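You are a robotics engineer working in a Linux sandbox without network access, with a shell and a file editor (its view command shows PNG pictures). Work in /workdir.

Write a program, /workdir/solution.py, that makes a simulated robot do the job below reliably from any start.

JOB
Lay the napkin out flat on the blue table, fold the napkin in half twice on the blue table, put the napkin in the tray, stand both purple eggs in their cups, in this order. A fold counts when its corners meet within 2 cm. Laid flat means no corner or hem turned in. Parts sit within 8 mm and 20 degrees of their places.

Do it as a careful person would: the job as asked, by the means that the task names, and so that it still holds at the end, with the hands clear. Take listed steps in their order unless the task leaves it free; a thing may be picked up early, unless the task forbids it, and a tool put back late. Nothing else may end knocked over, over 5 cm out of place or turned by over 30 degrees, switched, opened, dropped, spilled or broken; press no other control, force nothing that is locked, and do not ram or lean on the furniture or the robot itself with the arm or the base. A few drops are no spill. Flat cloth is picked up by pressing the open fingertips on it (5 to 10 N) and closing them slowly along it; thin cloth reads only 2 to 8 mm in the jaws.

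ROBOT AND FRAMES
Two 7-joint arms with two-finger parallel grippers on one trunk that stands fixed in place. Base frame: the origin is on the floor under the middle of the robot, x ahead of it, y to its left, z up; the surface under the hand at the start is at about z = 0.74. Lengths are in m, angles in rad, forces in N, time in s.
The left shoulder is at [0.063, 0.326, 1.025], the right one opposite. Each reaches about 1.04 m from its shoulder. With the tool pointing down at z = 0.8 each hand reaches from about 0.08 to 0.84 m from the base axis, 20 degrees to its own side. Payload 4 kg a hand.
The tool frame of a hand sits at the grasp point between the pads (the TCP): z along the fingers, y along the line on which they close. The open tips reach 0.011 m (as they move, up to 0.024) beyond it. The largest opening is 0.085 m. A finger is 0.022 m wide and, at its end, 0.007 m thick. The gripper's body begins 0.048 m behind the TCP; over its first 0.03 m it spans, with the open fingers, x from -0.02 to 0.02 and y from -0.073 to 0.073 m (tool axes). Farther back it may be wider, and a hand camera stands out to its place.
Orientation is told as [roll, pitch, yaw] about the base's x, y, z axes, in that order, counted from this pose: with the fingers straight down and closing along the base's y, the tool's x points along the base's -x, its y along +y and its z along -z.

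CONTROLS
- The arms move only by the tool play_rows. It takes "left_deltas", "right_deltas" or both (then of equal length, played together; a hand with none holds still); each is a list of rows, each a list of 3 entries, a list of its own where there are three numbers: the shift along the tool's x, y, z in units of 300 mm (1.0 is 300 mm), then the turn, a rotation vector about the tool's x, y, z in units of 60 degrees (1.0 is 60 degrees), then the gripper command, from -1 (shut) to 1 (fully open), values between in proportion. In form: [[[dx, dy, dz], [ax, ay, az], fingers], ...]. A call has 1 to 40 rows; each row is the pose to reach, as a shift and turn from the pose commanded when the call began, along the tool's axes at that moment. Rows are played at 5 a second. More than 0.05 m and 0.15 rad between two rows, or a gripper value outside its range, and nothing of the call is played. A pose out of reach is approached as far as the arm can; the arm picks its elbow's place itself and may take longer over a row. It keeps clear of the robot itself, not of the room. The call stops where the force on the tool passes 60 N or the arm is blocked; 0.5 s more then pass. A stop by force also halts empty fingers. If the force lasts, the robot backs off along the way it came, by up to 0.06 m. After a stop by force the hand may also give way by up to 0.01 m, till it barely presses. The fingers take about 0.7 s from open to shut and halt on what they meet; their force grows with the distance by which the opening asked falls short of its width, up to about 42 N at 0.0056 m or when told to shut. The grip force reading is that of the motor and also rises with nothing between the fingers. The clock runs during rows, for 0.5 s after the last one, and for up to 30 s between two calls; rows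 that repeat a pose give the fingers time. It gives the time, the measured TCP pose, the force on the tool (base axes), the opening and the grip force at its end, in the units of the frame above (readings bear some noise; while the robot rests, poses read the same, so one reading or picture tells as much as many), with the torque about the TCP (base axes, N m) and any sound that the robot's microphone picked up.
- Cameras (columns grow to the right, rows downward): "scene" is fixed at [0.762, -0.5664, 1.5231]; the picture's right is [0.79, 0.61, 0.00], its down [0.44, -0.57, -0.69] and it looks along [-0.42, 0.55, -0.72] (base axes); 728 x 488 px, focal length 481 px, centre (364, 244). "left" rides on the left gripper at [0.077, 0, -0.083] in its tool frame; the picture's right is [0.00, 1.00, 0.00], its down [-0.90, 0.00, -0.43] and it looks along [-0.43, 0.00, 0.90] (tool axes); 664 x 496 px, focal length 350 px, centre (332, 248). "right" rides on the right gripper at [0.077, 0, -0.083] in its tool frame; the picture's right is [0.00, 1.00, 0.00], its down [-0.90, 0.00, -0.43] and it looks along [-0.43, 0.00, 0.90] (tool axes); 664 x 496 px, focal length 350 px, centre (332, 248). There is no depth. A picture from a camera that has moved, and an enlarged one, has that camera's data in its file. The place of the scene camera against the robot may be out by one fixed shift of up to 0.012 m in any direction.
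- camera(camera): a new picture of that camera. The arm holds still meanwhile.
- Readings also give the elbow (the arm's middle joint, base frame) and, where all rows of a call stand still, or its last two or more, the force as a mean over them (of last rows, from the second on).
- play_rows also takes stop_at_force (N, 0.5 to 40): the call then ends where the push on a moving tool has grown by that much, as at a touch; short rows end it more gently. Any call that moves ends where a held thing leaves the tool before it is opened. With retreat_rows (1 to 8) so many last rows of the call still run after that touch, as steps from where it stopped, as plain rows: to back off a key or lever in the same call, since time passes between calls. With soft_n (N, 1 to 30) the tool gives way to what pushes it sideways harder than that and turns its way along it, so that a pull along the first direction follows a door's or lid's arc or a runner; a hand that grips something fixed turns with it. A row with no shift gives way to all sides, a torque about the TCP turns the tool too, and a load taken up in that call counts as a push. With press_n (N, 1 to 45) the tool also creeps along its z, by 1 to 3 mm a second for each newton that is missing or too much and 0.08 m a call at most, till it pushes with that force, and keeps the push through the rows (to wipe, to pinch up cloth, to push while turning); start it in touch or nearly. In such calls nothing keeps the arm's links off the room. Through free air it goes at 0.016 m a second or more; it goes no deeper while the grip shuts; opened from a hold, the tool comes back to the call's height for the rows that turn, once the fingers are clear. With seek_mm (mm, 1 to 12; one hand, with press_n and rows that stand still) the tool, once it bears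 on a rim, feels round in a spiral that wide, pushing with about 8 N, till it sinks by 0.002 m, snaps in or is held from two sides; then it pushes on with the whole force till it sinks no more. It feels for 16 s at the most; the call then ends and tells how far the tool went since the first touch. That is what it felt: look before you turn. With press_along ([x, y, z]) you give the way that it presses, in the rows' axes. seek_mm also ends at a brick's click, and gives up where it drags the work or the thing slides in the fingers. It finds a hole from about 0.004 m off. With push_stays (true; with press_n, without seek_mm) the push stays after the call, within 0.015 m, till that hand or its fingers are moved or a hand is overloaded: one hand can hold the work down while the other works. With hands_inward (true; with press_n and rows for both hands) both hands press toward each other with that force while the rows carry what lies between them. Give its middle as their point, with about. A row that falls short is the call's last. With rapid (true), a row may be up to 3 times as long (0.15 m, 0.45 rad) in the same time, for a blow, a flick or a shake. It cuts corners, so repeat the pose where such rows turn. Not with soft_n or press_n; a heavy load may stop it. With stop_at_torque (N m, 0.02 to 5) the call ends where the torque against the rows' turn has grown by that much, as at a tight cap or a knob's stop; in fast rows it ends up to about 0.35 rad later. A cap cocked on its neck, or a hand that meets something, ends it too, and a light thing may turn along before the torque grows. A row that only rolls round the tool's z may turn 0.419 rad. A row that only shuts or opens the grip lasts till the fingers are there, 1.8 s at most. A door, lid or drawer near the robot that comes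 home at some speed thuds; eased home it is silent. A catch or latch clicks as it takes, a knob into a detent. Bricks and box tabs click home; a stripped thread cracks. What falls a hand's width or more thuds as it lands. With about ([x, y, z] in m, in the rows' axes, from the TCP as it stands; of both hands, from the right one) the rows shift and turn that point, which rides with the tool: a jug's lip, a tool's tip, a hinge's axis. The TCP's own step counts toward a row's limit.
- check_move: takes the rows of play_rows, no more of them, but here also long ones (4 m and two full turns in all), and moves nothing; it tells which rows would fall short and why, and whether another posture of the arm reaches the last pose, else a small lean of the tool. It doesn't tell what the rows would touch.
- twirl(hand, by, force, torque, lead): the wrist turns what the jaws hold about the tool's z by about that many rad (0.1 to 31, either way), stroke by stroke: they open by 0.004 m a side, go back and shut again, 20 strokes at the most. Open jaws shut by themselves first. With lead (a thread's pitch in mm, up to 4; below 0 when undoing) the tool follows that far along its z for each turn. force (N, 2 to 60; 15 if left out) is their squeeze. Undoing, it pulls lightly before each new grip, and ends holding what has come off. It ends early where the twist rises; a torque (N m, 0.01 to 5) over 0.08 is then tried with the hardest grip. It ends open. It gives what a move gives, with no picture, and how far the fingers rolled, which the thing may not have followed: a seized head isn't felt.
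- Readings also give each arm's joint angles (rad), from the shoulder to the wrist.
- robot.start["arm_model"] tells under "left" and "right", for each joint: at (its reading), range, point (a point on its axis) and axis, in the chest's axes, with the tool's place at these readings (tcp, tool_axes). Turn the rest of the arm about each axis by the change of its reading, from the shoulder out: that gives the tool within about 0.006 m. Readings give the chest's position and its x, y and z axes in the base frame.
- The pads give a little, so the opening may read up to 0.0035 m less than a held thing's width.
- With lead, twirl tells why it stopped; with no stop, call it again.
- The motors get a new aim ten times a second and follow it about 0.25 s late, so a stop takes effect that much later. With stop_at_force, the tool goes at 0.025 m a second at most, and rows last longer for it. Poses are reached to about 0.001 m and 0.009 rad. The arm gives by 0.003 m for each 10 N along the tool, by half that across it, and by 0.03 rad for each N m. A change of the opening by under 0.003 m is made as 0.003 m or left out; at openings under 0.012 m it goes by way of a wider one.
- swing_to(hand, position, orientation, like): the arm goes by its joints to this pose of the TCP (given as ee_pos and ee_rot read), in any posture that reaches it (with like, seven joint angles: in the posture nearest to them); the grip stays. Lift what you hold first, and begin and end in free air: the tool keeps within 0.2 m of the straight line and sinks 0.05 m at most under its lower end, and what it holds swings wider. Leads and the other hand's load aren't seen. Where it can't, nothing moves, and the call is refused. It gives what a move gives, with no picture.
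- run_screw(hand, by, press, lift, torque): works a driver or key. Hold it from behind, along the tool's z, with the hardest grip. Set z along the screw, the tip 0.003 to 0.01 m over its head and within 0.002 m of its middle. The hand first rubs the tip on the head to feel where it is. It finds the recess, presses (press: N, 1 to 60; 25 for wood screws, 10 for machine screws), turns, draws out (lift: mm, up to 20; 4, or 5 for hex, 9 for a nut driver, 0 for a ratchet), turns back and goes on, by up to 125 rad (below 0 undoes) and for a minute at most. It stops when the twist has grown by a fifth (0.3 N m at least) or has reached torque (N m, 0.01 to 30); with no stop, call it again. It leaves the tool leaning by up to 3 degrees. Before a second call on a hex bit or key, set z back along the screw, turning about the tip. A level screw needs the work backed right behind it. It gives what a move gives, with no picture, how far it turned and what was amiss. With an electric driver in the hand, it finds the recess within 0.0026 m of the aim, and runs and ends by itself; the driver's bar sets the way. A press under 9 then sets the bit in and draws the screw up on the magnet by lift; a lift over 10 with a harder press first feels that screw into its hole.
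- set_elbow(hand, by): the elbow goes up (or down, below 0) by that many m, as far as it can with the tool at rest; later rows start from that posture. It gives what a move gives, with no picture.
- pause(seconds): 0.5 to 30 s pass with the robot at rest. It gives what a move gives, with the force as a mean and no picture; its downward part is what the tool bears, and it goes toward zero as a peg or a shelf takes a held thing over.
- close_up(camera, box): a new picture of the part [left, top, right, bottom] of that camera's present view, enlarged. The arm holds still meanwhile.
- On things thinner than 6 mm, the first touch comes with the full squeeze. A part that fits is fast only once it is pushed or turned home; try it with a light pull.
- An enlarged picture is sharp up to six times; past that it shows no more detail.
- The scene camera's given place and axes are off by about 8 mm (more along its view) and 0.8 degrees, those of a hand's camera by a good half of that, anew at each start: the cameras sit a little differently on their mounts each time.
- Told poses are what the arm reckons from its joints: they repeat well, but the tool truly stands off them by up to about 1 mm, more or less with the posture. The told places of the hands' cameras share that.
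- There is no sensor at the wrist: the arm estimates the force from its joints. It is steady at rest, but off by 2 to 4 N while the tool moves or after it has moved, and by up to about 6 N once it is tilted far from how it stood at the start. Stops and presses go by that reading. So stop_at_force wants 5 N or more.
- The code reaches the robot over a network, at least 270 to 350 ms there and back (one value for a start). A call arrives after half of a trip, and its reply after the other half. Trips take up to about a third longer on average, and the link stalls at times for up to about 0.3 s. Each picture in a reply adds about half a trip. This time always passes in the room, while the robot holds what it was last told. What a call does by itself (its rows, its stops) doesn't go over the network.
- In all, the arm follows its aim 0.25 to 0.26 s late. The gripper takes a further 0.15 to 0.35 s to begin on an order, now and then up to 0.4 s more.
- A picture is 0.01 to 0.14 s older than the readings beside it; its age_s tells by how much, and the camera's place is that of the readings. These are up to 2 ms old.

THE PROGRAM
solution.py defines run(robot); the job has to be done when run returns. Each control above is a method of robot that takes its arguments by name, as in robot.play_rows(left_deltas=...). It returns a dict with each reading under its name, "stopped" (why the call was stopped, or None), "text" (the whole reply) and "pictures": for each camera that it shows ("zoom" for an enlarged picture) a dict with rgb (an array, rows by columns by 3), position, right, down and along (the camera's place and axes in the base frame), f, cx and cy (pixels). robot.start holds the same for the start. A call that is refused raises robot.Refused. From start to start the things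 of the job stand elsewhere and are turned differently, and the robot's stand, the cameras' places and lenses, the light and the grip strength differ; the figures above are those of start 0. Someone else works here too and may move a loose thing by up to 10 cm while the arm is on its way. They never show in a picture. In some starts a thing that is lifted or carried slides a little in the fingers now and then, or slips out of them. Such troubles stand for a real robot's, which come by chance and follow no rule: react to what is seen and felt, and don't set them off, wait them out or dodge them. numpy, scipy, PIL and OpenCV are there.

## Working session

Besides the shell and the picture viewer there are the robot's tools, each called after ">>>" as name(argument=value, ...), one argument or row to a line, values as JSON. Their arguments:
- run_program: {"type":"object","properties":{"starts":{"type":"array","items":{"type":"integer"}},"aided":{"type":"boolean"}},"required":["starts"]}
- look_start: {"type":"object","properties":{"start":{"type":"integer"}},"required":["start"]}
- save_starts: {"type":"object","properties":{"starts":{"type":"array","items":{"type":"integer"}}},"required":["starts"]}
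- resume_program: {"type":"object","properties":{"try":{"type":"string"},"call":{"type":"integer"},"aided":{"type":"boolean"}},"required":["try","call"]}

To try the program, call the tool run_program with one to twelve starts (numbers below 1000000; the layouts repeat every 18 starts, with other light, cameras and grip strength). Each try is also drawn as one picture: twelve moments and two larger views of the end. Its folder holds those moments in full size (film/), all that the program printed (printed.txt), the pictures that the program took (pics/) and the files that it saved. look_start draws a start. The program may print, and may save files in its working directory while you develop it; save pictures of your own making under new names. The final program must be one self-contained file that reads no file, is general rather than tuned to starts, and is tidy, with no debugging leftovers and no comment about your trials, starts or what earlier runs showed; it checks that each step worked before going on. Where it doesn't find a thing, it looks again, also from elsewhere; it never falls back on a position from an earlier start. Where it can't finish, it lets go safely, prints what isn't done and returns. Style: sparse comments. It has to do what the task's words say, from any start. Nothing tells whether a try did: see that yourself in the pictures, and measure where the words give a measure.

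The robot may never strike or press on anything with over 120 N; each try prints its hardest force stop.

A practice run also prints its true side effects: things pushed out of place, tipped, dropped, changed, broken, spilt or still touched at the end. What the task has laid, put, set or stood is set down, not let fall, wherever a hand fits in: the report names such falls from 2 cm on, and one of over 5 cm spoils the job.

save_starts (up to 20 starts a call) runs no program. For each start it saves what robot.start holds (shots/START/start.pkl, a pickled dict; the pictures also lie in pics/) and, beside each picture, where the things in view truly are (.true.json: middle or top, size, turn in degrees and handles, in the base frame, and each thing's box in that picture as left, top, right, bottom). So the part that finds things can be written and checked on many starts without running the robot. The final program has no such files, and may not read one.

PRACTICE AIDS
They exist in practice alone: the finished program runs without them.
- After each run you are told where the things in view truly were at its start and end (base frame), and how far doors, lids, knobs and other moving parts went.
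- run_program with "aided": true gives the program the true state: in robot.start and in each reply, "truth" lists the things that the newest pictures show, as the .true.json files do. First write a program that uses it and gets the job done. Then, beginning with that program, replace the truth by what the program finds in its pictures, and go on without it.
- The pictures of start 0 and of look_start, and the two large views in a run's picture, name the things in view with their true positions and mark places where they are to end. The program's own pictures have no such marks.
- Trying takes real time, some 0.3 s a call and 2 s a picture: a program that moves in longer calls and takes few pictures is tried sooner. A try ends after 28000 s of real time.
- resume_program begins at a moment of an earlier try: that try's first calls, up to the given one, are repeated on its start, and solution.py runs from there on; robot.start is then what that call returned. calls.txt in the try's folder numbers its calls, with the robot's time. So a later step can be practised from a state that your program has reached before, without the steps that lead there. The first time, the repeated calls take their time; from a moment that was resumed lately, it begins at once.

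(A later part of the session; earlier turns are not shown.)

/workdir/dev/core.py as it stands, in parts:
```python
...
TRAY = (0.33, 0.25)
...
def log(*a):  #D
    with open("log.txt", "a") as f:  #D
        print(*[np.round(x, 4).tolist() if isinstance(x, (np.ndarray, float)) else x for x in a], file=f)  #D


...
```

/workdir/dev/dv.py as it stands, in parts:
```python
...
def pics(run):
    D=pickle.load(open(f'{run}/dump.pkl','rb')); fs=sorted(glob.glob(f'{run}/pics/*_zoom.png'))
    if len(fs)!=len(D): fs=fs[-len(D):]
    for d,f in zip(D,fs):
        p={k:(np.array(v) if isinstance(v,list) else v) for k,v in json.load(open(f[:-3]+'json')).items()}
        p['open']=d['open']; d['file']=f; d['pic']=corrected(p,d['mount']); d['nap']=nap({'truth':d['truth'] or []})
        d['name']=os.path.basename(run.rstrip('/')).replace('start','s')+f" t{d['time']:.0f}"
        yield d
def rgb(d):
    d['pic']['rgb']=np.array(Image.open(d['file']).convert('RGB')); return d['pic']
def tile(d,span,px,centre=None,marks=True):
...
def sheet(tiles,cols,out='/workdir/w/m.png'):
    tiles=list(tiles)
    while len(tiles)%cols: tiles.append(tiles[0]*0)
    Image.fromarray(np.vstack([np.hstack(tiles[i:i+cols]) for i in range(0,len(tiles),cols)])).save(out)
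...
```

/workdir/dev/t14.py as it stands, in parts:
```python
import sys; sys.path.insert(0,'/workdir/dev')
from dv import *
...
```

>>> run_program(
  starts=[1,2,3,4,5,6,8,9,11,13,15,16],
  aided=true,
)

```text
start 1: the program ran to its end; ended at 479 s after 190 calls; force stops 0; side effects: none; picture: runs/053_start1/film.png
truly, at the start (base frame, m): napkin middle [0.592, 0.152, 0.757], its own corners [[0.576, 0.114, 0.741], [0.488, 0.175, 0.751], [0.522, 0.257, 0.741], [0.732, 0.102, 0.741]], 31% lying open; blue table top [0.597, 0.248, 0.74], turned 90.0 degrees; breakfast tray top [0.452, -0.23, 0.745], turned -90.0 degrees; purple egg middle [0.346, -0.41, 0.761], turned 173.0 degrees; purple egg middle [0.666, -0.392, 0.761], turned 59.0 degrees; tray middle [0.452, -0.23, 0.75], turned -90.0 degrees; double egg cup middle [0.575, -0.23, 0.76], turned 90.0 degrees; drying stand middle [0.487, -0.415, 0.747], turned -180.0 degrees
truly, at the end (base frame, m): napkin middle [0.447, -0.23, 0.749], its own corners [[0.525, -0.157, 0.76], [0.509, -0.129, 0.746], [0.513, -0.129, 0.748], [0.516, -0.137, 0.757]], 26% lying open; blue table top [0.597, 0.248, 0.74], turned 90.0 degrees; breakfast tray top [0.452, -0.23, 0.745], turned -90.0 degrees; purple egg middle [0.574, -0.197, 0.79], turned 111.0 degrees; purple egg middle [0.576, -0.266, 0.79], turned -78.0 degrees; double egg cup middle [0.575, -0.231, 0.76], turned 91.0 degrees; tray middle [0.452, -0.23, 0.75], turned -90.0 degrees; green iced cake middle [0.417, 0.45, 0.752], turned -175.0 degrees; pink cake box right side middle [0.45, 0.542, 0.741], turned to 0.0 degrees (shut 90.0, open 0.0); drying stand middle [0.487, -0.415, 0.747], turned -180.0 degrees; pink cake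 box right back ear middle [0.538, 0.542, 0.741], turned to 0.0 degrees (shut 90.0, open 0.0); pink cake box middle [0.45, 0.65, 0.741], turned -90.0 degrees; pink cake box back wall middle [0.538, 0.65, 0.741], turned to -0.0 degrees (shut 90.0, open 0.0); pink cake box right lid wing middle [0.624, 0.552, 0.741], turned to 0.0 degrees (shut 90.0, open 0.0); pink cake box lid middle [0.621, 0.65, 0.741], turned to -0.0 degrees (shut 90.0, open 0.0); pink cake box left side middle [0.45, 0.758, 0.741], turned to 0.0 degrees (shut 90.0, open 0.0)
truly, parts that move: pink cake box right side turns from 90 (shut) to 0 (open) degrees: 0 at the start, 0 to 0 on the way, 0 at the end; pink cake box right back ear turns from 90 (shut) to 0 (open) degrees: 0 at the start, 0 to 0 on the way, 0 at the end; pink cake box right front ear turns from 90 (shut) to 0 (open) degrees: -0 at the start, -0 to -0 on the way, -0 at the end; pink cake box right lid wing turns from 90 (shut) to 0 (open) degrees: 0 at the start, 0 to 0 on the way, 0 at the end; pink cake box back wall turns from 90 (shut) to 0 (open) degrees: -0 at the start, -0 to -0 on the way, -0 at the end; pink cake box lid turns from 90 (shut) to 0 (open) degrees: -0 at the start, -0 to -0 on the way, -0 at the end; pink cake box front wall turns from 90 (shut) to 0 (open) degrees: -0 at the start, -0 to -0 on the way, -0 at the end; pink cake box lid flap turns from 90 (shut) to 0 (open) degrees: 0 at the start, 0 to 0 on the way, 0 at the end

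start 2: the program ran to its end; ended at 481 s after 159 calls; force stops 0; side effects: none; picture: runs/053_start2/film.png
truly, at the start (base frame, m): napkin middle [0.42, 0.152, 0.759], its own corners [[0.364, 0.134, 0.741], [0.317, 0.146, 0.758], [0.375, 0.243, 0.741], [0.597, 0.137, 0.741]], 29% lying open; blue table top [0.547, 0.248, 0.74], turned 90.0 degrees; breakfast tray top [0.402, -0.23, 0.745], turned -90.0 degrees; purple egg middle [0.417, -0.407, 0.775], turned 88.0 degrees; purple egg middle [0.484, -0.41, 0.775], turned 88.0 degrees; double egg cup middle [0.525, -0.23, 0.76], turned 90.0 degrees; tray middle [0.402, -0.23, 0.75], turned -90.0 degrees; drying stand middle [0.451, -0.408, 0.747], turned 178.0 degrees; green iced cake middle [0.367, 0.45, 0.752], turned -175.0 degrees
truly, at the end (base frame, m): napkin middle [0.438, 0.058, 0.751], its own corners [[0.511, -0.01, 0.744], [0.355, -0.028, 0.743], [0.347, -0.054, 0.741], [0.447, 0.042, 0.742]], 32% lying open; blue table top [0.547, 0.248, 0.74], turned 90.0 degrees; breakfast tray top [0.402, -0.23, 0.745], turned -90.0 degrees; purple egg middle [0.417, -0.407, 0.775], turned 88.0 degrees; purple egg middle [0.484, -0.41, 0.775], turned 88.0 degrees; tray middle [0.402, -0.23, 0.75], turned -90.0 degrees; double egg cup middle [0.525, -0.23, 0.76], turned 90.0 degrees; drying stand middle [0.451, -0.408, 0.747], turned 178.0 degrees
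truly, parts that move: pink cake box right back ear turns from 90 (shut) to 0 (open) degrees: 0 at the start, 0 to 0 on the way, 0 at the end; pink cake box right side turns from 90 (shut) to 0 (open) degrees: 0 at the start, 0 to 0 on the way, 0 at the end; pink cake box right front ear turns from 90 (shut) to 0 (open) degrees: -0 at the start, -0 to -0 on the way, -0 at the end; pink cake box right lid wing turns from 90 (shut) to 0 (open) degrees: 0 at the start, 0 to 0 on the way, 0 at the end; pink cake box back wall turns from 90 (shut) to 0 (open) degrees: -0 at the start, -0 to -0 on the way, -0 at the end; pink cake box front wall turns from 90 (shut) to 0 (open) degrees: -0 at the start, -0 to -0 on the way, -0 at the end; pink cake box wall top turns from 90 (shut) to 0 (open) degrees: -0 at the start, -0 to -0 on the way, -0 at the end; pink cake box lid flap turns from 90 (shut) to 0 (open) degrees: 0 at the start, 0 to 0 on the way, 0 at the end

start 3: the program ran to its end; ended at 553 s after 179 calls; force stops 0; side effects: none; picture: runs/053_start3/film.png
truly, at the start (base frame, m): napkin middle [0.646, 0.212, 0.756], its own corners [[0.609, 0.199, 0.741], [0.552, 0.261, 0.751], [0.631, 0.321, 0.741], [0.769, 0.108, 0.742]], 32% lying open; blue table top [0.697, 0.348, 0.74], turned 90.0 degrees; breakfast tray top [0.552, -0.13, 0.745], turned -90.0 degrees; purple egg middle [0.442, -0.31, 0.761], turned -150.0 degrees; purple egg middle [0.77, -0.296, 0.761], turned 133.0 degrees; tray middle [0.552, -0.13, 0.75], turned -90.0 degrees; green iced cake middle [0.517, 0.55, 0.752], turned -175.0 degrees; drying stand middle [0.587, -0.315, 0.747], turned -180.0 degrees; double egg cup middle [0.675, -0.13, 0.76], turned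 90.0 degrees; pink cake box right side middle [0.55, 0.642, 0.741], turned to 0.0 degrees (shut 90.0, open 0.0); pink cake box right front ear middle [0.46, 0.642, 0.741], turned to -0.0 degrees (shut 90.0, open 0.0); pink cake box right back ear middle [0.638, 0.642, 0.741], turned to 0.0 degrees (shut 90.0, open 0.0); pink cake box right lid wing middle [0.724, 0.652, 0.741], turned to 0.0 degrees (shut 90.0, open 0.0)
truly, at the end (base frame, m): napkin middle [0.739, 0.28, 0.75], its own corners [[0.891, 0.275, 0.753], [0.592, 0.164, 0.752], [0.763, 0.299, 0.741], [0.867, 0.327, 0.754]], 37% lying open; blue table top [0.697, 0.348, 0.74], turned 90.0 degrees; breakfast tray top [0.552, -0.13, 0.745], turned -90.0 degrees; purple egg middle [0.442, -0.31, 0.761], turned -150.0 degrees; purple egg middle [0.77, -0.296, 0.761], turned 133.0 degrees; tray middle [0.552, -0.13, 0.75], turned -90.0 degrees; drying stand middle [0.587, -0.315, 0.747], turned -180.0 degrees; double egg cup middle [0.675, -0.13, 0.76], turned 90.0 degrees
truly, parts that move: pink cake box right side turns from 90 (shut) to 0 (open) degrees: 0 at the start, 0 to 0 on the way, 0 at the end; pink cake box right front ear turns from 90 (shut) to 0 (open) degrees: -0 at the start, -0 to -0 on the way, -0 at the end; pink cake box right back ear turns from 90 (shut) to 0 (open) degrees: 0 at the start, 0 to 0 on the way, 0 at the end; pink cake box right lid wing turns from 90 (shut) to 0 (open) degrees: 0 at the start, 0 to 0 on the way, 0 at the end; pink cake box front wall turns from 90 (shut) to 0 (open) degrees: -0 at the start, -0 to -0 on the way, -0 at the end; pink cake box wall top turns from 90 (shut) to 0 (open) degrees: -0 at the start, -0 to -0 on the way, -0 at the end;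 pink cake box inner wall turns from 90 (shut) to 0 (open) degrees: 0 at the start, 0 to 0 on the way, 0 at the end; pink cake box lid turns from 90 (shut) to 0 (open) degrees: -0 at the start, -0 to -0 on the way, -0 at the end

start 4: the program ran to its end; ended at 670 s after 227 calls; force stops 0; side effects: none; picture: runs/053_start4/film.png
truly, at the start (base frame, m): napkin middle [0.582, 0.204, 0.757], its own corners [[0.572, 0.151, 0.74], [0.495, 0.159, 0.745], [0.527, 0.286, 0.742], [0.756, 0.202, 0.743]], 34% lying open; blue table top [0.647, 0.248, 0.74], turned 90.0 degrees; breakfast tray top [0.502, -0.23, 0.745], turned -90.0 degrees; purple egg middle [0.715, -0.438, 0.761], turned 69.0 degrees; purple egg middle [0.542, -0.405, 0.775], turned 88.0 degrees; green iced cake middle [0.467, 0.45, 0.752], turned -175.0 degrees; drying stand middle [0.508, -0.404, 0.747], turned 178.0 degrees; pink cake box right side middle [0.5, 0.542, 0.741], turned to 0.0 degrees (shut 90.0, open 0.0)
truly, at the end (base frame, m): napkin middle [0.503, 0.108, 0.742], its own corners [[0.373, 0.318, 0.75], [0.713, 0.234, 0.743], [0.626, -0.1, 0.753], [0.309, 0.01, 0.741]], 97% lying open; blue table top [0.647, 0.248, 0.74], turned 90.0 degrees; breakfast tray top [0.502, -0.23, 0.745], turned -90.0 degrees; purple egg middle [0.715, -0.438, 0.761], turned 69.0 degrees; purple egg middle [0.542, -0.405, 0.775], turned 88.0 degrees; tray middle [0.502, -0.23, 0.75], turned -90.0 degrees; drying stand middle [0.508, -0.404, 0.747], turned 178.0 degrees; double egg cup middle [0.625, -0.23, 0.76], turned 90.0 degrees
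truly, parts that move: pink cake box right side turns from 90 (shut) to 0 (open) degrees: 0 at the start, 0 to 0 on the way, 0 at the end; pink cake box right front ear turns from 90 (shut) to 0 (open) degrees: -0 at the start, -0 to -0 on the way, -0 at the end; pink cake box right back ear turns from 90 (shut) to 0 (open) degrees: 0 at the start, 0 to 0 on the way, 0 at the end; pink cake box right lid wing turns from 90 (shut) to 0 (open) degrees: 0 at the start, 0 to 0 on the way, 0 at the end; pink cake box back wall turns from 90 (shut) to 0 (open) degrees: -0 at the start, -0 to -0 on the way, -0 at the end; pink cake box front wall turns from 90 (shut) to 0 (open) degrees: -0 at the start, -0 to -0 on the way, -0 at the end; pink cake box wall top turns from 90 (shut) to 0 (open) degrees: -0 at the start, -0 to -0 on the way, -0 at the end; pink cake box lid turns from 90 (shut) to 0 (open) degrees: -0 at the start, -0 to -0 on the way, -0 at the end

start 5: the program ran to its end; ended at 201 s after 67 calls; force stops 0; side effects: none; picture: runs/053_start5/film.png
truly, at the start (base frame, m): napkin middle [0.564, 0.33, 0.757], its own corners [[0.537, 0.293, 0.741], [0.465, 0.333, 0.766], [0.503, 0.449, 0.741], [0.707, 0.273, 0.741]], 32% lying open; blue table top [0.597, 0.348, 0.74], turned 90.0 degrees; breakfast tray top [0.452, -0.13, 0.745], turned -90.0 degrees; purple egg middle [0.4, -0.347, 0.761], turned -173.0 degrees; purple egg middle [0.607, -0.322, 0.775], turned 83.0 degrees; tray middle [0.452, -0.13, 0.75], turned -90.0 degrees; double egg cup middle [0.575, -0.13, 0.76], turned 90.0 degrees; drying stand middle [0.573, -0.318, 0.747], turned 173.0 degrees; green iced cake middle [0.417, 0.55, 0.752], turned -175.0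 degrees
truly, at the end (base frame, m): napkin middle [0.463, 0.259, 0.761], its own corners [[0.425, 0.328, 0.75], [0.458, 0.262, 0.741], [0.442, 0.298, 0.74], [0.429, 0.327, 0.742]], 12% lying open; blue table top [0.597, 0.348, 0.74], turned 90.0 degrees; breakfast tray top [0.452, -0.13, 0.745], turned -90.0 degrees; purple egg middle [0.4, -0.347, 0.761], turned -173.0 degrees; purple egg middle [0.607, -0.322, 0.775], turned 83.0 degrees; tray middle [0.452, -0.13, 0.75], turned -90.0 degrees; double egg cup middle [0.575, -0.13, 0.76], turned 90.0 degrees; drying stand middle [0.573, -0.318, 0.747], turned 173.0 degrees
truly, parts that move: pink cake box right side turns from 90 (shut) to 0 (open) degrees: 0 at the start, 0 to 0 on the way, 0 at the end; pink cake box right back ear turns from 90 (shut) to 0 (open) degrees: 0 at the start, 0 to 0 on the way, 0 at the end; pink cake box right front ear turns from 90 (shut) to 0 (open) degrees: -0 at the start, -0 to -0 on the way, -0 at the end; pink cake box right lid wing turns from 90 (shut) to 0 (open) degrees: 0 at the start, 0 to 0 on the way, 0 at the end; pink cake box back wall turns from 90 (shut) to 0 (open) degrees: -0 at the start, -0 to -0 on the way, -0 at the end; pink cake box lid turns from 90 (shut) to 0 (open) degrees: -0 at the start, -0 to -0 on the way, -0 at the end; pink cake box front wall turns from 90 (shut) to 0 (open) degrees: -0 at the start, -0 to -0 on the way, -0 at the end; pink cake box wall top turns from 90 (shut) to 0 (open) degrees: -0 at the start, -0 to -0 on the way, -0 at the end

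start 6: the program ran to its end; ended at 626 s after 199 calls; force stops 0; side effects: none; picture: runs/053_start6/film.png
truly, at the start (base frame, m): napkin middle [0.6, 0.177, 0.758], its own corners [[0.583, 0.143, 0.74], [0.505, 0.174, 0.763], [0.535, 0.305, 0.741], [0.743, 0.147, 0.741]], 31% lying open; blue table top [0.647, 0.248, 0.74], turned 90.0 degrees; breakfast tray top [0.502, -0.23, 0.745], turned -90.0 degrees; purple egg middle [0.56, -0.408, 0.775], turned 86.0 degrees; purple egg middle [0.426, -0.396, 0.761], turned 177.0 degrees; tray middle [0.502, -0.23, 0.75], turned -90.0 degrees; double egg cup middle [0.625, -0.23, 0.76], turned 90.0 degrees; drying stand middle [0.594, -0.41, 0.747], turned 176.0 degrees; green iced cake middle [0.467, 0.45, 0.752], turned -175.0 degrees
truly, at the end (base frame, m): napkin middle [0.53, 0.144, 0.761], its own corners [[0.469, 0.165, 0.741], [0.587, 0.129, 0.743], [0.653, 0.108, 0.743], [0.451, 0.206, 0.747]], 17% lying open; blue table top [0.647, 0.248, 0.74], turned 90.0 degrees; breakfast tray top [0.502, -0.23, 0.745], turned -90.0 degrees; purple egg middle [0.56, -0.408, 0.775], turned 86.0 degrees; purple egg middle [0.426, -0.396, 0.761], turned 177.0 degrees; tray middle [0.502, -0.23, 0.75], turned -90.0 degrees; double egg cup middle [0.625, -0.23, 0.76], turned 90.0 degrees; drying stand middle [0.594, -0.41, 0.747], turned 176.0 degrees
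truly, parts that move: pink cake box right front ear turns from 90 (shut) to 0 (open) degrees: -0 at the start, -0 to -0 on the way, -0 at the end; pink cake box right side turns from 90 (shut) to 0 (open) degrees: 0 at the start, 0 to 0 on the way, 0 at the end; pink cake box right back ear turns from 90 (shut) to 0 (open) degrees: 0 at the start, 0 to 0 on the way, 0 at the end; pink cake box right lid wing turns from 90 (shut) to 0 (open) degrees: 0 at the start, 0 to 0 on the way, 0 at the end; pink cake box back wall turns from 90 (shut) to 0 (open) degrees: -0 at the start, -0 to -0 on the way, -0 at the end; pink cake box front wall turns from 90 (shut) to 0 (open) degrees: -0 at the start, -0 to -0 on the way, -0 at the end; pink cake box wall top turns from 90 (shut) to 0 (open) degrees: -0 at the start, -0 to -0 on the way, -0 at the end; pink cake box lid turns from 90 (shut) to 0 (open) degrees: -0 at the start, -0 to -0 on the way, -0 at the end

start 8: the program ran to its end; ended at 417 s after 158 calls; force stops 0; side effects: none; picture: runs/053_start8/film.png
truly, at the start (base frame, m): napkin middle [0.644, 0.104, 0.758], its own corners [[0.614, 0.079, 0.741], [0.556, 0.111, 0.785], [0.623, 0.203, 0.741], [0.796, 0.065, 0.741]], 34% lying open; blue table top [0.647, 0.198, 0.74], turned 90.0 degrees; breakfast tray top [0.502, -0.28, 0.745], turned -90.0 degrees; purple egg middle [0.443, -0.467, 0.775], turned 90.0 degrees; purple egg middle [0.778, -0.415, 0.761], turned 90.0 degrees; green iced cake middle [0.467, 0.4, 0.752], turned -175.0 degrees; drying stand middle [0.477, -0.467, 0.747], turned -180.0 degrees
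truly, at the end (base frame, m): napkin middle [0.494, -0.277, 0.748], its own corners [[0.571, -0.192, 0.754], [0.558, -0.178, 0.746], [0.557, -0.176, 0.754], [0.558, -0.184, 0.76]], 26% lying open; blue table top [0.647, 0.198, 0.74], turned 90.0 degrees; breakfast tray top [0.502, -0.28, 0.745], turned -90.0 degrees; purple egg middle [0.626, -0.246, 0.79], turned 83.0 degrees; purple egg middle [0.625, -0.314, 0.79], turned -90.0 degrees; double egg cup middle [0.625, -0.28, 0.76], turned 90.0 degrees; tray middle [0.502, -0.28, 0.75], turned -90.0 degrees; green iced cake middle [0.467, 0.4, 0.752], turned -175.0 degrees; pink cake box right side middle [0.5, 0.492, 0.741], turned to 0.0 degrees (shut 90.0, open 0.0); drying stand middle [0.477, -0.467, 0.747], turned 179.0 degrees; pink cake box middle [0.5, 0.6, 0.741], turned -90.0 degrees; pink cake box right back ear middle [0.588, 0.492, 0.741], turned to 0.0 degrees (shut 90.0, open 0.0); pink cake box back wall middle [0.588, 0.6, 0.741], turned to -0.0 degrees (shut 90.0, open 0.0); pink cake box right lid wing middle [0.674, 0.502, 0.741], turned to 0.0 degrees (shut 90.0, open 0.0); pink cake box left side middle [0.5, 0.708, 0.741], turned to 0.0 degrees (shut 90.0, open 0.0); pink cake box lid middle [0.671, 0.6, 0.741], turned to -0.0 degrees (shut 90.0, open 0.0)
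truly, parts that move: pink cake box right front ear turns from 90 (shut) to 0 (open) degrees: -0 at the start, -0 to -0 on the way, -0 at the end; pink cake box right side turns from 90 (shut) to 0 (open) degrees: 0 at the start, 0 to 0 on the way, 0 at the end; pink cake box right back ear turns from 90 (shut) to 0 (open) degrees: 0 at the start, 0 to 0 on the way, 0 at the end; pink cake box right lid wing turns from 90 (shut) to 0 (open) degrees: 0 at the start, 0 to 0 on the way, 0 at the end; pink cake box back wall turns from 90 (shut) to 0 (open) degrees: -0 at the start, -0 to -0 on the way, -0 at the end; pink cake box lid turns from 90 (shut) to 0 (open) degrees: -0 at the start, -0 to -0 on the way, -0 at the end; pink cake box lid flap turns from 90 (shut) to 0 (open) degrees: 0 at the start, 0 to 0 on the way, 0 at the end; pink cake box front wall turns from 90 (shut) to 0 (open) degrees: -0 at the start, -0 to -0 on the way, -0 at the end

start 9: the program ran to its end; ended at 497 s after 158 calls; force stops 0; side effects: none; picture: runs/053_start9/film.png
truly, at the start (base frame, m): napkin middle [0.484, 0.236, 0.755], its own corners [[0.448, 0.221, 0.741], [0.393, 0.289, 0.745], [0.506, 0.329, 0.741], [0.594, 0.114, 0.741]], 32% lying open; blue table top [0.547, 0.398, 0.74], turned 90.0 degrees; breakfast tray top [0.402, -0.08, 0.745], turned -90.0 degrees; purple egg middle [0.264, -0.277, 0.761], turned 26.0 degrees; purple egg middle [0.595, -0.292, 0.761], turned 42.0 degrees; double egg cup middle [0.525, -0.08, 0.76], turned 90.0 degrees; tray middle [0.402, -0.08, 0.75], turned -90.0 degrees; drying stand middle [0.437, -0.265, 0.747], turned -180.0 degrees; green iced cake middle [0.367, 0.6, 0.752], turned -175.0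 degrees
truly, at the end (base frame, m): napkin middle [0.602, 0.357, 0.753], its own corners [[0.438, 0.374, 0.741], [0.601, 0.496, 0.74], [0.69, 0.278, 0.746], [0.655, 0.213, 0.741]], 42% lying open; blue table top [0.547, 0.398, 0.74], turned 90.0 degrees; breakfast tray top [0.402, -0.08, 0.745], turned -90.0 degrees; purple egg middle [0.264, -0.277, 0.761], turned 26.0 degrees; purple egg middle [0.595, -0.292, 0.761], turned 42.0 degrees; tray middle [0.402, -0.08, 0.75], turned -90.0 degrees; double egg cup middle [0.525, -0.08, 0.76], turned 90.0 degrees; drying stand middle [0.437, -0.265, 0.747], turned -180.0 degrees
truly, parts that move: pink cake box right back ear turns from 90 (shut) to 0 (open) degrees: 0 at the start, 0 to 0 on the way, 0 at the end; pink cake box right side turns from 90 (shut) to 0 (open) degrees: 0 at the start, 0 to 0 on the way, 0 at the end; pink cake box right lid wing turns from 90 (shut) to 0 (open) degrees: 0 at the start, 0 to 0 on the way, 0 at the end; pink cake box right front ear turns from 90 (shut) to 0 (open) degrees: -0 at the start, -0 to -0 on the way, -0 at the end; pink cake box back wall turns from 90 (shut) to 0 (open) degrees: -0 at the start, -0 to -0 on the way, -0 at the end; pink cake box lid turns from 90 (shut) to 0 (open) degrees: -0 at the start, -0 to -0 on the way, -0 at the end; pink cake box lid flap turns from 90 (shut) to 0 (open) degrees: 0 at the start, 0 to 0 on the way, 0 at the end; pink cake box front wall turns from 90 (shut) to 0 (open) degrees: -0 at the start, -0 to -0 on the way, -0 at the end

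start 11: the program ran to its end; ended at 474 s after 178 calls; force stops 0; side effects: none; picture: runs/053_start11/film.png
truly, at the start (base frame, m): napkin middle [0.651, 0.239, 0.758], its own corners [[0.611, 0.213, 0.74], [0.546, 0.241, 0.747], [0.625, 0.327, 0.741], [0.813, 0.186, 0.741]], 35% lying open; breakfast tray top [0.502, -0.18, 0.745], turned -90.0 degrees; purple egg middle [0.714, -0.316, 0.761], turned 108.0 degrees; purple egg middle [0.354, -0.361, 0.761], turned -4.0 degrees; tray middle [0.502, -0.18, 0.75], turned -90.0 degrees; double egg cup middle [0.625, -0.18, 0.76], turned 90.0 degrees; drying stand middle [0.537, -0.365, 0.747], turned -180.0 degrees; green iced cake middle [0.467, 0.5, 0.752], turned -175.0 degrees
truly, at the end (base frame, m): napkin middle [0.494, -0.188, 0.752], its own corners [[0.548, -0.105, 0.762], [0.539, -0.083, 0.746], [0.543, -0.079, 0.75], [0.541, -0.088, 0.757]], 23% lying open; blue table top [0.647, 0.298, 0.74], turned 90.0 degrees; breakfast tray top [0.502, -0.18, 0.745], turned -90.0 degrees; purple egg middle [0.625, -0.214, 0.79], turned -90.0 degrees; purple egg middle [0.625, -0.145, 0.79], turned 159.0 degrees; double egg cup middle [0.625, -0.179, 0.76], turned 90.0 degrees; tray middle [0.502, -0.18, 0.75], turned -90.0 degrees; green iced cake middle [0.467, 0.5, 0.752], turned -175.0 degrees; pink cake box right front ear middle [0.41, 0.592, 0.741], turned to -0.0 degrees (shut 90.0, open 0.0); pink cake box right side middle [0.5, 0.592, 0.741], turned to 0.0 degrees (shut 90.0, open 0.0); drying stand middle [0.537, -0.365, 0.747], turned -180.0 degrees; pink cake box middle [0.5, 0.7, 0.741], turned -90.0 degrees; pink cake box right back ear middle [0.588, 0.592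, 0.741], turned to 0.0 degrees (shut 90.0, open 0.0); pink cake box back wall middle [0.588, 0.7, 0.741], turned to -0.0 degrees (shut 90.0, open 0.0); pink cake box right lid wing middle [0.674, 0.602, 0.741], turned to 0.0 degrees (shut 90.0, open 0.0); pink cake box lid middle [0.671, 0.7, 0.741], turned to -0.0 degrees (shut 90.0, open 0.0)
truly, parts that move: pink cake box right back ear turns from 90 (shut) to 0 (open) degrees: 0 at the start, 0 to 0 on the way, 0 at the end; pink cake box right lid wing turns from 90 (shut) to 0 (open) degrees: 0 at the start, 0 to 0 on the way, 0 at the end; pink cake box right side turns from 90 (shut) to 0 (open) degrees: 0 at the start, 0 to 0 on the way, 0 at the end; pink cake box right front ear turns from 90 (shut) to 0 (open) degrees: -0 at the start, -0 to -0 on the way, -0 at the end; pink cake box lid turns from 90 (shut) to 0 (open) degrees: -0 at the start, -0 to -0 on the way, -0 at the end; pink cake box back wall turns from 90 (shut) to 0 (open) degrees: -0 at the start, -0 to -0 on the way, -0 at the end; pink cake box lid flap turns from 90 (shut) to 0 (open) degrees: 0 at the start, 0 to 0 on the way, 0 at the end

start 13: the program ran to its end; ended at 640 s after 212 calls; force stops 0; side effects: none; picture: runs/053_start13/film.png
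truly, at the start (base frame, m): napkin middle [0.632, 0.196, 0.759], its own corners [[0.617, 0.162, 0.74], [0.539, 0.171, 0.757], [0.574, 0.299, 0.741], [0.743, 0.216, 0.741]], 29% lying open; blue table top [0.647, 0.298, 0.74], turned 90.0 degrees; breakfast tray top [0.502, -0.18, 0.745], turned -90.0 degrees; purple egg middle [0.402, -0.371, 0.761], turned -127.0 degrees; purple egg middle [0.586, -0.406, 0.775], turned 89.0 degrees; tray middle [0.502, -0.18, 0.75], turned -90.0 degrees; double egg cup middle [0.625, -0.18, 0.76], turned 90.0 degrees; drying stand middle [0.552, -0.405, 0.747], turned 179.0 degrees; green iced cake middle [0.467, 0.5, 0.752], turned -175.0 degrees
truly, at the end (base frame, m): napkin middle [0.538, 0.207, 0.743], its own corners [[0.622, -0.019, 0.746], [0.317, 0.113, 0.741], [0.44, 0.426, 0.742], [0.685, 0.272, 0.741]], 85% lying open; blue table top [0.647, 0.298, 0.74], turned 90.0 degrees; breakfast tray top [0.502, -0.18, 0.745], turned -90.0 degrees; purple egg middle [0.402, -0.371, 0.761], turned -127.0 degrees; purple egg middle [0.586, -0.406, 0.775], turned 89.0 degrees; tray middle [0.502, -0.18, 0.75], turned -90.0 degrees; double egg cup middle [0.625, -0.18, 0.76], turned 90.0 degrees; drying stand middle [0.552, -0.405, 0.747], turned 179.0 degrees
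truly, parts that move: pink cake box right side turns from 90 (shut) to 0 (open) degrees: 0 at the start, 0 to 0 on the way, 0 at the end; pink cake box right back ear turns from 90 (shut) to 0 (open) degrees: 0 at the start, 0 to 0 on the way, 0 at the end; pink cake box right front ear turns from 90 (shut) to 0 (open) degrees: -0 at the start, -0 to -0 on the way, -0 at the end; pink cake box right lid wing turns from 90 (shut) to 0 (open) degrees: 0 at the start, 0 to 0 on the way, 0 at the end; pink cake box back wall turns from 90 (shut) to 0 (open) degrees: -0 at the start, -0 to -0 on the way, -0 at the end; pink cake box lid turns from 90 (shut) to 0 (open) degrees: -0 at the start, -0 to -0 on the way, -0 at the end; pink cake box front wall turns from 90 (shut) to 0 (open) degrees: -0 at the start, -0 to -0 on the way, -0 at the end; pink cake box lid flap turns from 90 (shut) to 0 (open) degrees: 0 at the start, 0 to 0 on the way, 0 at the end

start 15: the program ran to its end; ended at 641 s after 217 calls; force stops 0; side effects: none; picture: runs/053_start15/film.png
truly, at the start (base frame, m): napkin middle [0.662, 0.328, 0.759], its own corners [[0.63, 0.313, 0.741], [0.563, 0.351, 0.741], [0.654, 0.423, 0.741], [0.798, 0.253, 0.741]], 28% lying open; blue table top [0.697, 0.398, 0.74], turned 90.0 degrees; breakfast tray top [0.552, -0.08, 0.745], turned -90.0 degrees; purple egg middle [0.423, -0.273, 0.761], turned 0.0 degrees; purple egg middle [0.777, -0.271, 0.761], turned 17.0 degrees; tray middle [0.552, -0.08, 0.75], turned -90.0 degrees; green iced cake middle [0.517, 0.6, 0.752], turned -175.0 degrees; double egg cup middle [0.675, -0.08, 0.76], turned 90.0 degrees; drying stand middle [0.587, -0.265, 0.747], turned -180.0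 degrees; pink cake box right front ear middle [0.46, 0.692, 0.741], turned to -0.0 degrees (shut 90.0, open 0.0); pink cake box right side middle [0.55, 0.692, 0.741], turned to 0.0 degrees (shut 90.0, open 0.0)
truly, at the end (base frame, m): napkin middle [0.507, 0.223, 0.746], its own corners [[0.412, 0.437, 0.741], [0.66, 0.25, 0.741], [0.573, 0.161, 0.741], [0.502, 0.239, 0.745]], 56% lying open; blue table top [0.697, 0.398, 0.74], turned 90.0 degrees; breakfast tray top [0.552, -0.08, 0.745], turned -90.0 degrees; purple egg middle [0.423, -0.273, 0.761], turned 0.0 degrees; purple egg middle [0.777, -0.271, 0.761], turned 17.0 degrees; tray middle [0.552, -0.08, 0.75], turned -90.0 degrees; drying stand middle [0.587, -0.265, 0.747], turned -180.0 degrees; double egg cup middle [0.675, -0.08, 0.76], turned 90.0 degrees
truly, parts that move: pink cake box right front ear turns from 90 (shut) to 0 (open) degrees: -0 at the start, -0 to -0 on the way, -0 at the end; pink cake box right side turns from 90 (shut) to 0 (open) degrees: 0 at the start, 0 to 0 on the way, 0 at the end; pink cake box right back ear turns from 90 (shut) to 0 (open) degrees: 0 at the start, 0 to 0 on the way, 0 at the end; pink cake box right lid wing turns from 90 (shut) to 0 (open) degrees: 0 at the start, 0 to 0 on the way, 0 at the end; pink cake box back wall turns from 90 (shut) to 0 (open) degrees: -0 at the start, -0 to -0 on the way, -0 at the end; pink cake box lid turns from 90 (shut) to 0 (open) degrees: -0 at the start, -0 to -0 on the way, -0 at the end; pink cake box lid flap turns from 90 (shut) to 0 (open) degrees: 0 at the start, 0 to 0 on the way, 0 at the end; pink cake box inner wall turns from 90 (shut) to 0 (open) degrees: 0 at the start, 0 to 0 on the way, 0 at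 the end

start 16: the program ran to its end; ended at 684 s after 234 calls; force stops 1, the hardest at 60 N; side effects: none; picture: runs/053_start16/film.png
truly, at the start (base frame, m): napkin middle [0.508, 0.108, 0.756], its own corners [[0.49, 0.077, 0.74], [0.428, 0.056, 0.745], [0.402, 0.193, 0.741], [0.671, 0.116, 0.742]], 36% lying open; blue table top [0.547, 0.198, 0.74], turned 90.0 degrees; breakfast tray top [0.402, -0.28, 0.745], turned -90.0 degrees; purple egg middle [0.355, -0.54, 0.761], turned -165.0 degrees; purple egg middle [0.527, -0.501, 0.775], turned 89.0 degrees; double egg cup middle [0.525, -0.28, 0.76], turned 90.0 degrees; tray middle [0.402, -0.28, 0.75], turned -90.0 degrees; drying stand middle [0.493, -0.5, 0.747], turned 179.0 degrees; green iced cake middle [0.367, 0.4, 0.752], turned -175.0 degrees
truly, at the end (base frame, m): napkin middle [0.453, 0.07, 0.742], its own corners [[0.279, 0.246, 0.747], [0.288, -0.095, 0.744], [0.624, -0.107, 0.749], [0.625, 0.247, 0.741]], 95% lying open; blue table top [0.547, 0.198, 0.74], turned 90.0 degrees; breakfast tray top [0.402, -0.28, 0.745], turned -90.0 degrees; purple egg middle [0.355, -0.54, 0.761], turned -165.0 degrees; purple egg middle [0.527, -0.501, 0.775], turned 89.0 degrees; tray middle [0.402, -0.28, 0.75], turned -90.0 degrees; double egg cup middle [0.525, -0.28, 0.76], turned 90.0 degrees; drying stand middle [0.493, -0.5, 0.747], turned 179.0 degrees
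truly, parts that move: pink cake box right back ear turns from 90 (shut) to 0 (open) degrees: 0 at the start, 0 to 0 on the way, 0 at the end; pink cake box right side turns from 90 (shut) to 0 (open) degrees: 0 at the start, 0 to 0 on the way, 0 at the end; pink cake box right front ear turns from 90 (shut) to 0 (open) degrees: -0 at the start, -0 to -0 on the way, -0 at the end; pink cake box right lid wing turns from 90 (shut) to 0 (open) degrees: 0 at the start, 0 to 0 on the way, 0 at the end; pink cake box front wall turns from 90 (shut) to 0 (open) degrees: -0 at the start, -0 to -0 on the way, -0 at the end; pink cake box back wall turns from 90 (shut) to 0 (open) degrees: -0 at the start, -0 to -0 on the way, -0 at the end; pink cake box wall top turns from 90 (shut) to 0 (open) degrees: -0 at the start, -0 to -0 on the way, -0 at the end; pink cake box lid turns from 90 (shut) to 0 (open) degrees: -0 at the start, -0 to -0 on the way, -0 at the end
```

```bash
cd /workdir; cat > dev/sm.sh <<'E'
#!/bin/bash
# one-line story of each run
for r in "$@"; do echo "== $(basename $r) $(grep -E "^(CYCLE|FOLD|REDO|TRAY|DONE|  folds|  lost|.*GiveUp:|.*Error)" $r/log.txt | sed -E 's/^CYCLE (\S+).*/\1/; s/^FOLD ([0-9]+)\S* open (\S+) gap /| F@\1 \2 /; s/^  folds /v/; s/^TRAY ([0-9]+)\S* /| TRAY@\1 /; s/\.0\b//g; s/, /,/g; s/ +/ /g; s/true off/t/; s/open //; s/^REDO.*/| REDO/' | tr '\n' ' ')"; done
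E
chmod +x dev/sm.sh; dev/sm.sh runs/053*; grep -h "  !" runs/053*/log.txt | cut -c1-130 | head
```

```text
== 053_start1 w1 | F@157 0.51 [5,8] v1 [177,179,182,174] [2,5] | F@197 0.27 19 v2 [178,180,183,186] [9] | TRAY@243 gap 36 0.26 t [-8,0] seen [-8,-0] | TRAY@256 gap 36 0.26 t [-5,0] seen [-5,1] | TRAY@269 gap 36 0.26 t [-5,0] seen [-6,1] | TRAY@282 gap 35 0.26 t [-5,0] seen [-4,1] DONE 478.2 
== 053_start11 w1 w-1 | F@185 0.51 [7,7] v1 [177,181,180,177] [3,7] | F@225 0.27 19 v2 [183,180,179,189] [5] | TRAY@275 gap 30 0.23 t [-8,-8] seen [-7,1] | TRAY@288 gap 29 0.23 t [-8,-8] seen [-7,-1] | TRAY@301 gap 29 0.23 t [-8,-8] seen [-7,1] | TRAY@314 gap 29 0.23 t [-8,-8] seen [-7,0] DONE 472.9 
== 053_start13 w-1 w-1 w1 w-1T w-1 | F@340 0.51 [19,52] v1 [174,175,190,186] [False,18] | REDO w-1 w1 w-1 w1T w1  lost [0.0024,0] w1 <run_path>.GiveUp: time 
== 053_start15 w1 w1 w-1 w-1T w-1 w-1T | F@404 0.51 [11,11] v1 [178,180,183,178] [2,8] | F@445 0.25 53 v2 [164,175,170,193] [False] | REDO w1 w1 w-1 w-1 w-1 <run_path>.GiveUp: time 
== 053_start16 w1 w-1T w-1 | F@290 0.51 [1,10] v1 [178,180,181,179] [3,4] | F@330 0.26 110 v2 [178,185,184,182] [False] | REDO w1  lost [0,0.0053] w1 w1 w-1 w1 w-1 w1T <run_path>.GiveUp: time 
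== 053_start2 w1 w-1 | F@171 0.51 [5,5] v1 [177,180,182,181] [3,5] | F@213 0.27 20 v2 [182,182,183,179] [9] | REDO w1  lost [0,0.0032] w-1 w1 w-1 w1 w1 w1 w-1  lost [0,0.0036] <run_path>.GiveUp: time 
== 053_start3 w1 | F@143 0.51 [4,5] v1 [177,180,179,176] [1,4] | F@171 0.49 [3,15] v1 [170,180,176,178] [0,False] | REDO w-1 w1 w-1 w-1 w-1 w-1 w1 w1  lost [0,0.0021] | F@548 0.37 320 v2 [211,337,133,315] [False] | REDO <run_path>.GiveUp: time 
== 053_start4 w1 w1 w-1 | F@267 0.52 [5,7] v1 [178,180,181,178] [1,3] | F@308 0.27 18 v2 [180,180,185,193] [5] | REDO w1 w-1 w1 w-1 w1T w-1 w1T <run_path>.GiveUp: time 
== 053_start5 w1 | F@134 0.5 [7,7] v1 [174,178,180,180] [3,7] | F@173 0.26 25 v2 [183,180,177,179] [7] | REDO <run_path>.GiveUp: no hold 
== 053_start6 w1 w-1 | F@175 0.51 [4,4] v1 [179,180,182,179] [1,5] | F@217 0.27 30 v2 [178,180,177,194] [26] | REDO w1 w-1 w-1 w-1 w1T | F@598 0.51 [26,49] v1 [173,189,192,176] [22,False] | REDO <run_path>.GiveUp: time 
== 053_start8 w1 w1 | F@171 0.51 [8,11] v1 [177,179,181,176] [1,7] | F@213 0.27 14 v2 [180,181,186,184] [7] | TRAY@255 gap 21 0.25 t [-14,3] seen [-15,1] | TRAY@269 gap 22 0.25 t [-12,3] seen [-12,1] | TRAY@283 gap 21 0.26 t [-8,3] seen [-8,3] | TRAY@298 gap 21 0.26 t [-8,3] seen [-8,3] DONE 416.6 
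== 053_start9 w1 w-1 w1 w1 w-1 w1 w-1 w1 | F@385 0.5 [5,11] v1 [173,178,182,175] [10,8] | F@434 0.28 32 v2 [184,179,201,181] [29] | REDO w1 <run_path>.GiveUp: time 
   ! 584.6 stopped in row 5 (right hand): the held thing left the tool; the commanded pose is now the measured one
   ! 61.5 right hand out of reach, approached as far as the arm can: row 1 (row 1: joint 4 at its end (1 is at the shoulder); shor
   ! 165.0 right hand out of reach, approached as far as the arm can: row 13 (row 13: joint 4 at its end (1 is at the shoulder); s
   ! 303.5 right hand out of reach, approached as far as the arm can: row 13 (row 13: joint 4 at its end (1 is at the shoulder); s
   ! 387.8 right hand out of reach, approached as far as the arm can: row 21 (row 21: joint 4 at its end (1 is at the shoulder); s
   ! 498.5 right hand out of reach, approached as far as the arm can: row 13 (row 13: joint 4 at its end (1 is at the shoulder); s
   ! 370.6 stopped in row 16 (left hand): the held thing left the tool; the commanded pose is now the measured one
   ! 418.9 stopped in row 4 (right hand): the force on the tool passed its limit at 60 N (the readings are from after the stop); t
   ! 230.7 stopped in row 15 (left hand): the held thing left the tool; the commanded pose is now the measured one
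   ! 268.9 stopped in row 40 (left hand): the arm was blocked; the commanded pose is now the measured one
```

```bash
cd /workdir; for s in 1 11 15 16 2 3 4 5 6 8 9; do echo "== $s"; grep -E "  @" runs/053_start$s/log.txt | grep -vE "@opened|@t.start" | cut -c3-120 | sed -E 's/ \[\]//; s/\],\[/ /g; s/\[\[//; s/\]\]/ ;/' ; done; python dev/dv.py 6 0.3 230 "tag=='folded' and d['nap']['lies_open']<0.3" runs/053*
```

```text
== 1
@start -363,-3,1 -7,-3,1 -2,2,3 -359,-3,2 ; 361 361
@pinched -330,-4,0 -9,-1,1 -5,4,3 -337,-7,2 ; 332 332 [0.004, 0.0048]
@carried -37,3,6 -2,-1,1 1,4,3 -44,0,8 ; 46 46 [0.004, 0.0048]
@swept -26,4,17 -4,-1,1 0,4,3 -8,5,16 ; 29 26
@swept -17,6,17 -9,1,1 -5,5,4 -8,7,11 ; 19 13
@t.pinched 143,-85,14 160,-78,1 165,-82,4 160,-83,12 ; [0.0076]
@t.laid 72,-68,19 100,-53,6 100,-58,8 91,-60,16 ; [0.0057]
== 11
@start -360,-5,1 -1,-8,1 -1,-1,4 -354,-4,5 ; 359 359
@pinched -323,-10,0 -3,-8,1 -3,-2,5 -324,-15,1 ; 321 321 [0.0041, 0.0017]
@carried -35,2,8 -2,-7,1 1,-3,3 -35,-3,8 ; 37 36 [0.0043, 0.0017]
@swept -23,-5,21 -5,-9,1 -2,-4,4 -14,-3,20 ; 27 21
@swept -16,-2,18 -11,-8,1 -8,-4,3 -10,1,10 ; 19 9
@t.pinched 133,-79,17 152,-74,1 155,-78,3 149,-81,11 ; [0.0029]
@t.laid 72,-48,21 99,-39,6 101,-43,9 91,-41,17 ; [0.0029]
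== 15
@start -362,-16,1 -5,-5,1 -1,-4,11 -355,-8,1 ; 362 361
@pinched -359,-17,1 -12,-1,1 -8,0,11 -336,-26,15 ; 352 352 [0.0048, 0.0032]
@carried -112,-62,22 -8,0,1 -4,5,2 -31,-19,19 ; 129 127 [0.0013, 0.0032]
@swept -39,-18,3 -11,10,1 -6,13,9 7,-8,4 ; 47 47
@swept -48,-15,4 -17,14,1 -14,17,9 3,-2,4 ; 53 53
== 16
@start -359,-4,10 -4,0,11 -1,0,1 -359,-4,9 ; 358 358
@pinched -341,-17,5 -9,3,11 -6,3,1 -339,-12,6 ; 336 336 [0.004, 0.0033]
@carried -35,3,7 -4,4,5 -1,2,1 -34,-6,17 ; 38 34 [0.002, 0.0033]
@swept -13,0,22 -3,3,2 -2,1,1 -95,-59,4 ; 110 110
@swept -6,4,14 -8,3,2 -7,1,1 -94,-60,9 ; 110 110
== 2
@start -360,-4,1 -2,-9,1 -1,-4,1 -356,-6,3 ; 359 359
@pinched -328,-9,3 -7,-7,1 -6,-1,1 -335,-10,8 ; 329 329 [0.0032, 0.0027]
@carried -31,1,12 3,-9,1 2,-4,1 -37,-1,18 ; 44 41 [0.0036, 0.0027]
@swept -26,-11,18 2,-12,1 2,-8,1 -13,-11,20 ; 33 28
@swept -14,-8,18 -3,-10,1 -2,-6,1 -3,-10,11 ; 20 11
== 3
@start -358,-3,1 -3,0,1 0,0,2 -356,-4,6 ; 358 358
== 4
@start -362,-4,1 -7,-5,2 -2,-2,7 -359,-1,3 ; 360 360
@pinched -330,-4,1 -12,-8,2 -8,-5,8 -337,-6,11 ; 329 329 [0.0047, 0.0052]
@carried -35,4,8 -4,-8,1 1,-6,10 -41,1,16 ; 43 42 [0.0047, 0.0031]
@swept -20,2,19 -5,-11,1 1,-9,4 -5,2,16 ; 28 24
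@swept -1,0,13 -2,-13,1 4,-11,2 5,2,8 ; 18 16
== 5
@start -359,-5,3 -2,-12,1 -3,-5,1 -356,-8,9 ; 356 356
@pinched -326,-6,1 -8,-9,1 -8,-1,1 -326,-7,6 ; 319 319 [0.0047, 0.0047]
@carried -37,-2,6 -7,-8,1 -8,0,6 -35,0,10 ; 31 30 [0.0047, 0.0025]
@swept -4,-5,18 -8,-5,1 -9,3,1 3,0,13 ; 20 13
@swept 2,-7,18 -12,-5,1 -14,4,1 2,1,6 ; 25 19
== 6
@start -362,-8,2 -6,-6,1 -3,-4,1 -358,-8,3 ; 359 359
@pinched -332,-11,1 -11,-4,1 -7,-1,1 -332,-9,7 ; 325 325 [0.0071, 0.0032]
@carried -35,-8,8 -1,-6,1 2,-2,1 -34,-5,14 ; 39 38 [0.0032, 0.0032]
@swept -23,-17,18 1,-7,1 4,-3,1 -14,-17,18 ; 35 31
@swept 5,-19,14 -4,2,1 -1,7,1 8,-13,13 ; 30 27
== 8
@start -364,-7,1 -7,-7,1 -2,-7,11 -356,-8,2 ; 362 362
@pinched -331,-13,8 -11,-4,1 -6,-4,11 -331,-10,9 ; 326 326 [0.0067, 0.004]
@carried -34,-6,14 -8,-5,1 -2,-6,14 -35,-2,10 ; 34 34 [0.0067, 0.004]
@swept -15,1,15 -9,-5,1 -1,-4,9 -14,-3,20 ; 20 16
@swept -12,3,11 -12,-5,1 -4,-3,8 -6,-2,13 ; 14 10
@t.pinched 144,-84,10 158,-75,1 166,-76,9 159,-75,15 ; [0.0035]
@t.laid 79,-57,14 99,-45,6 101,-45,14 93,-45,20 ; [0.0035]
== 9
@start -361,-9,5 -358,-5,7 -1,-7,1 -10,-2,4 ; 361 361
@pinched -330,-17,1 -326,-16,8 -3,-4,1 -13,0,5 ; 327 327 [0.0069, 0.0032]
@carried -32,-7,9 -32,-8,13 -2,-4,1 -9,1,4 ; 32 31 [0.002, 0.0032]
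@swept -27,-6,16 -29,-1,5 -7,-2,1 -14,2,1 ; 25 22
@swept 29,-5,8 4,2,5 4,-3,1 -2,2,1 ; 32 32
```

View /workdir/w/m.png

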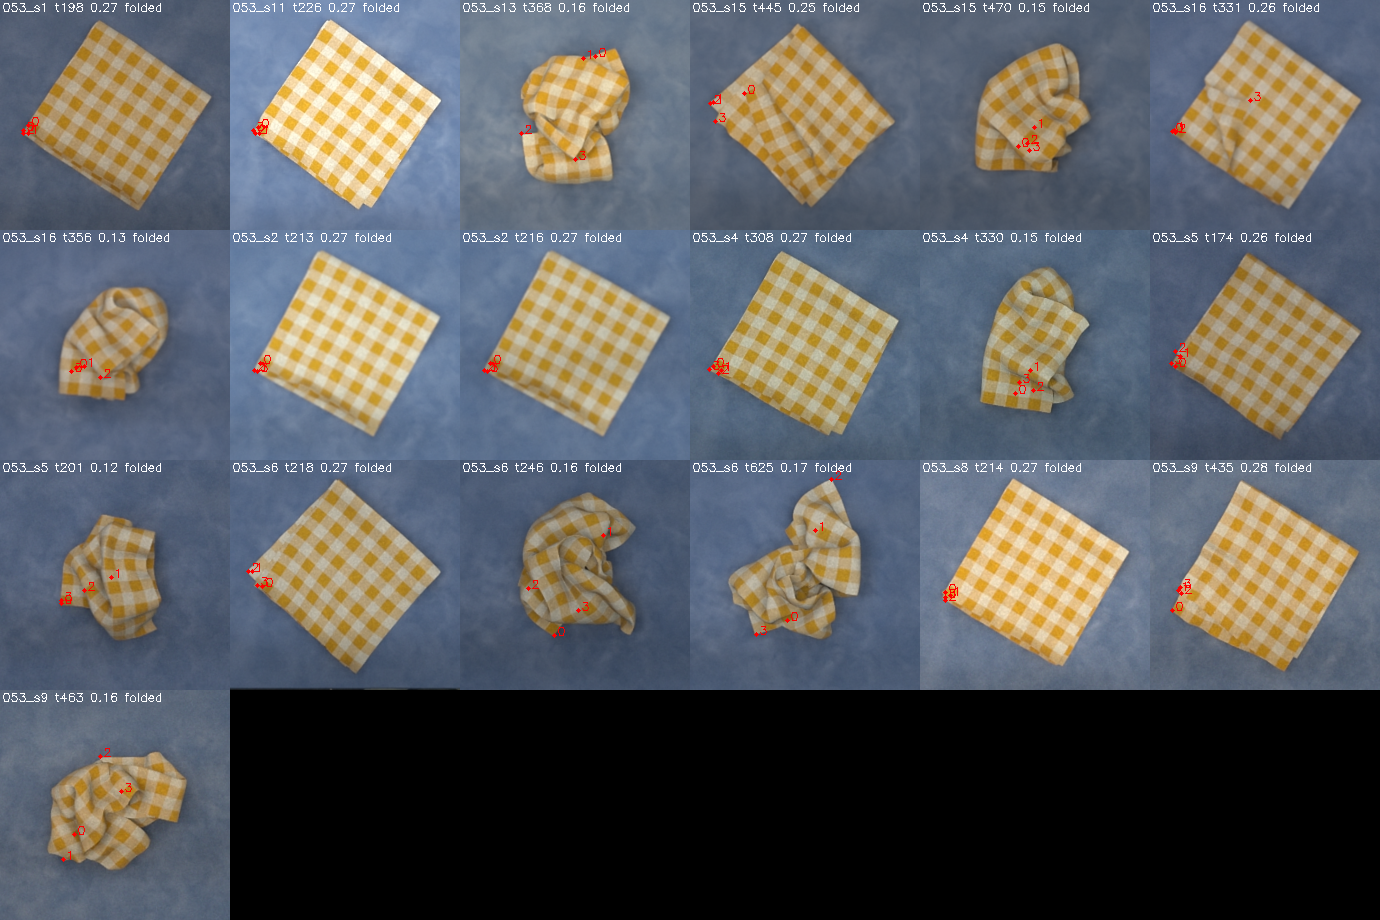

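```bash
cd /workdir; cat > dev/t15.py <<'E'
import sys; sys.path.insert(0,'/workdir/dev')
from dv import *
T=[]
for r in sys.argv[2:]:
    n=0
    for d in pics(r):
        if d['tag'] in sys.argv[1].split(','):
            if d['tag']=='tray':
                if not d['nap'] or n>0 or d['nap']['centre'][1]>0: continue
                n+=1; T.append(tile(d,0.26,260))
            else:
                im=cv2.resize(rgb(d)['rgb'],(347,260),interpolation=cv2.INTER_AREA)[:,43:303].copy(); cv2.putText(im,d['name']+d['tag'],(2,11),0,0.4,(255,255,255),1); T.append(im)
sheet(T,len(sys.argv[1].split(',')))
E
python dev/t15.py t.start,t.pinched,t.laid,tray runs/053_start1 runs/053_start8 runs/053_start11
```

```text
(no output)
```

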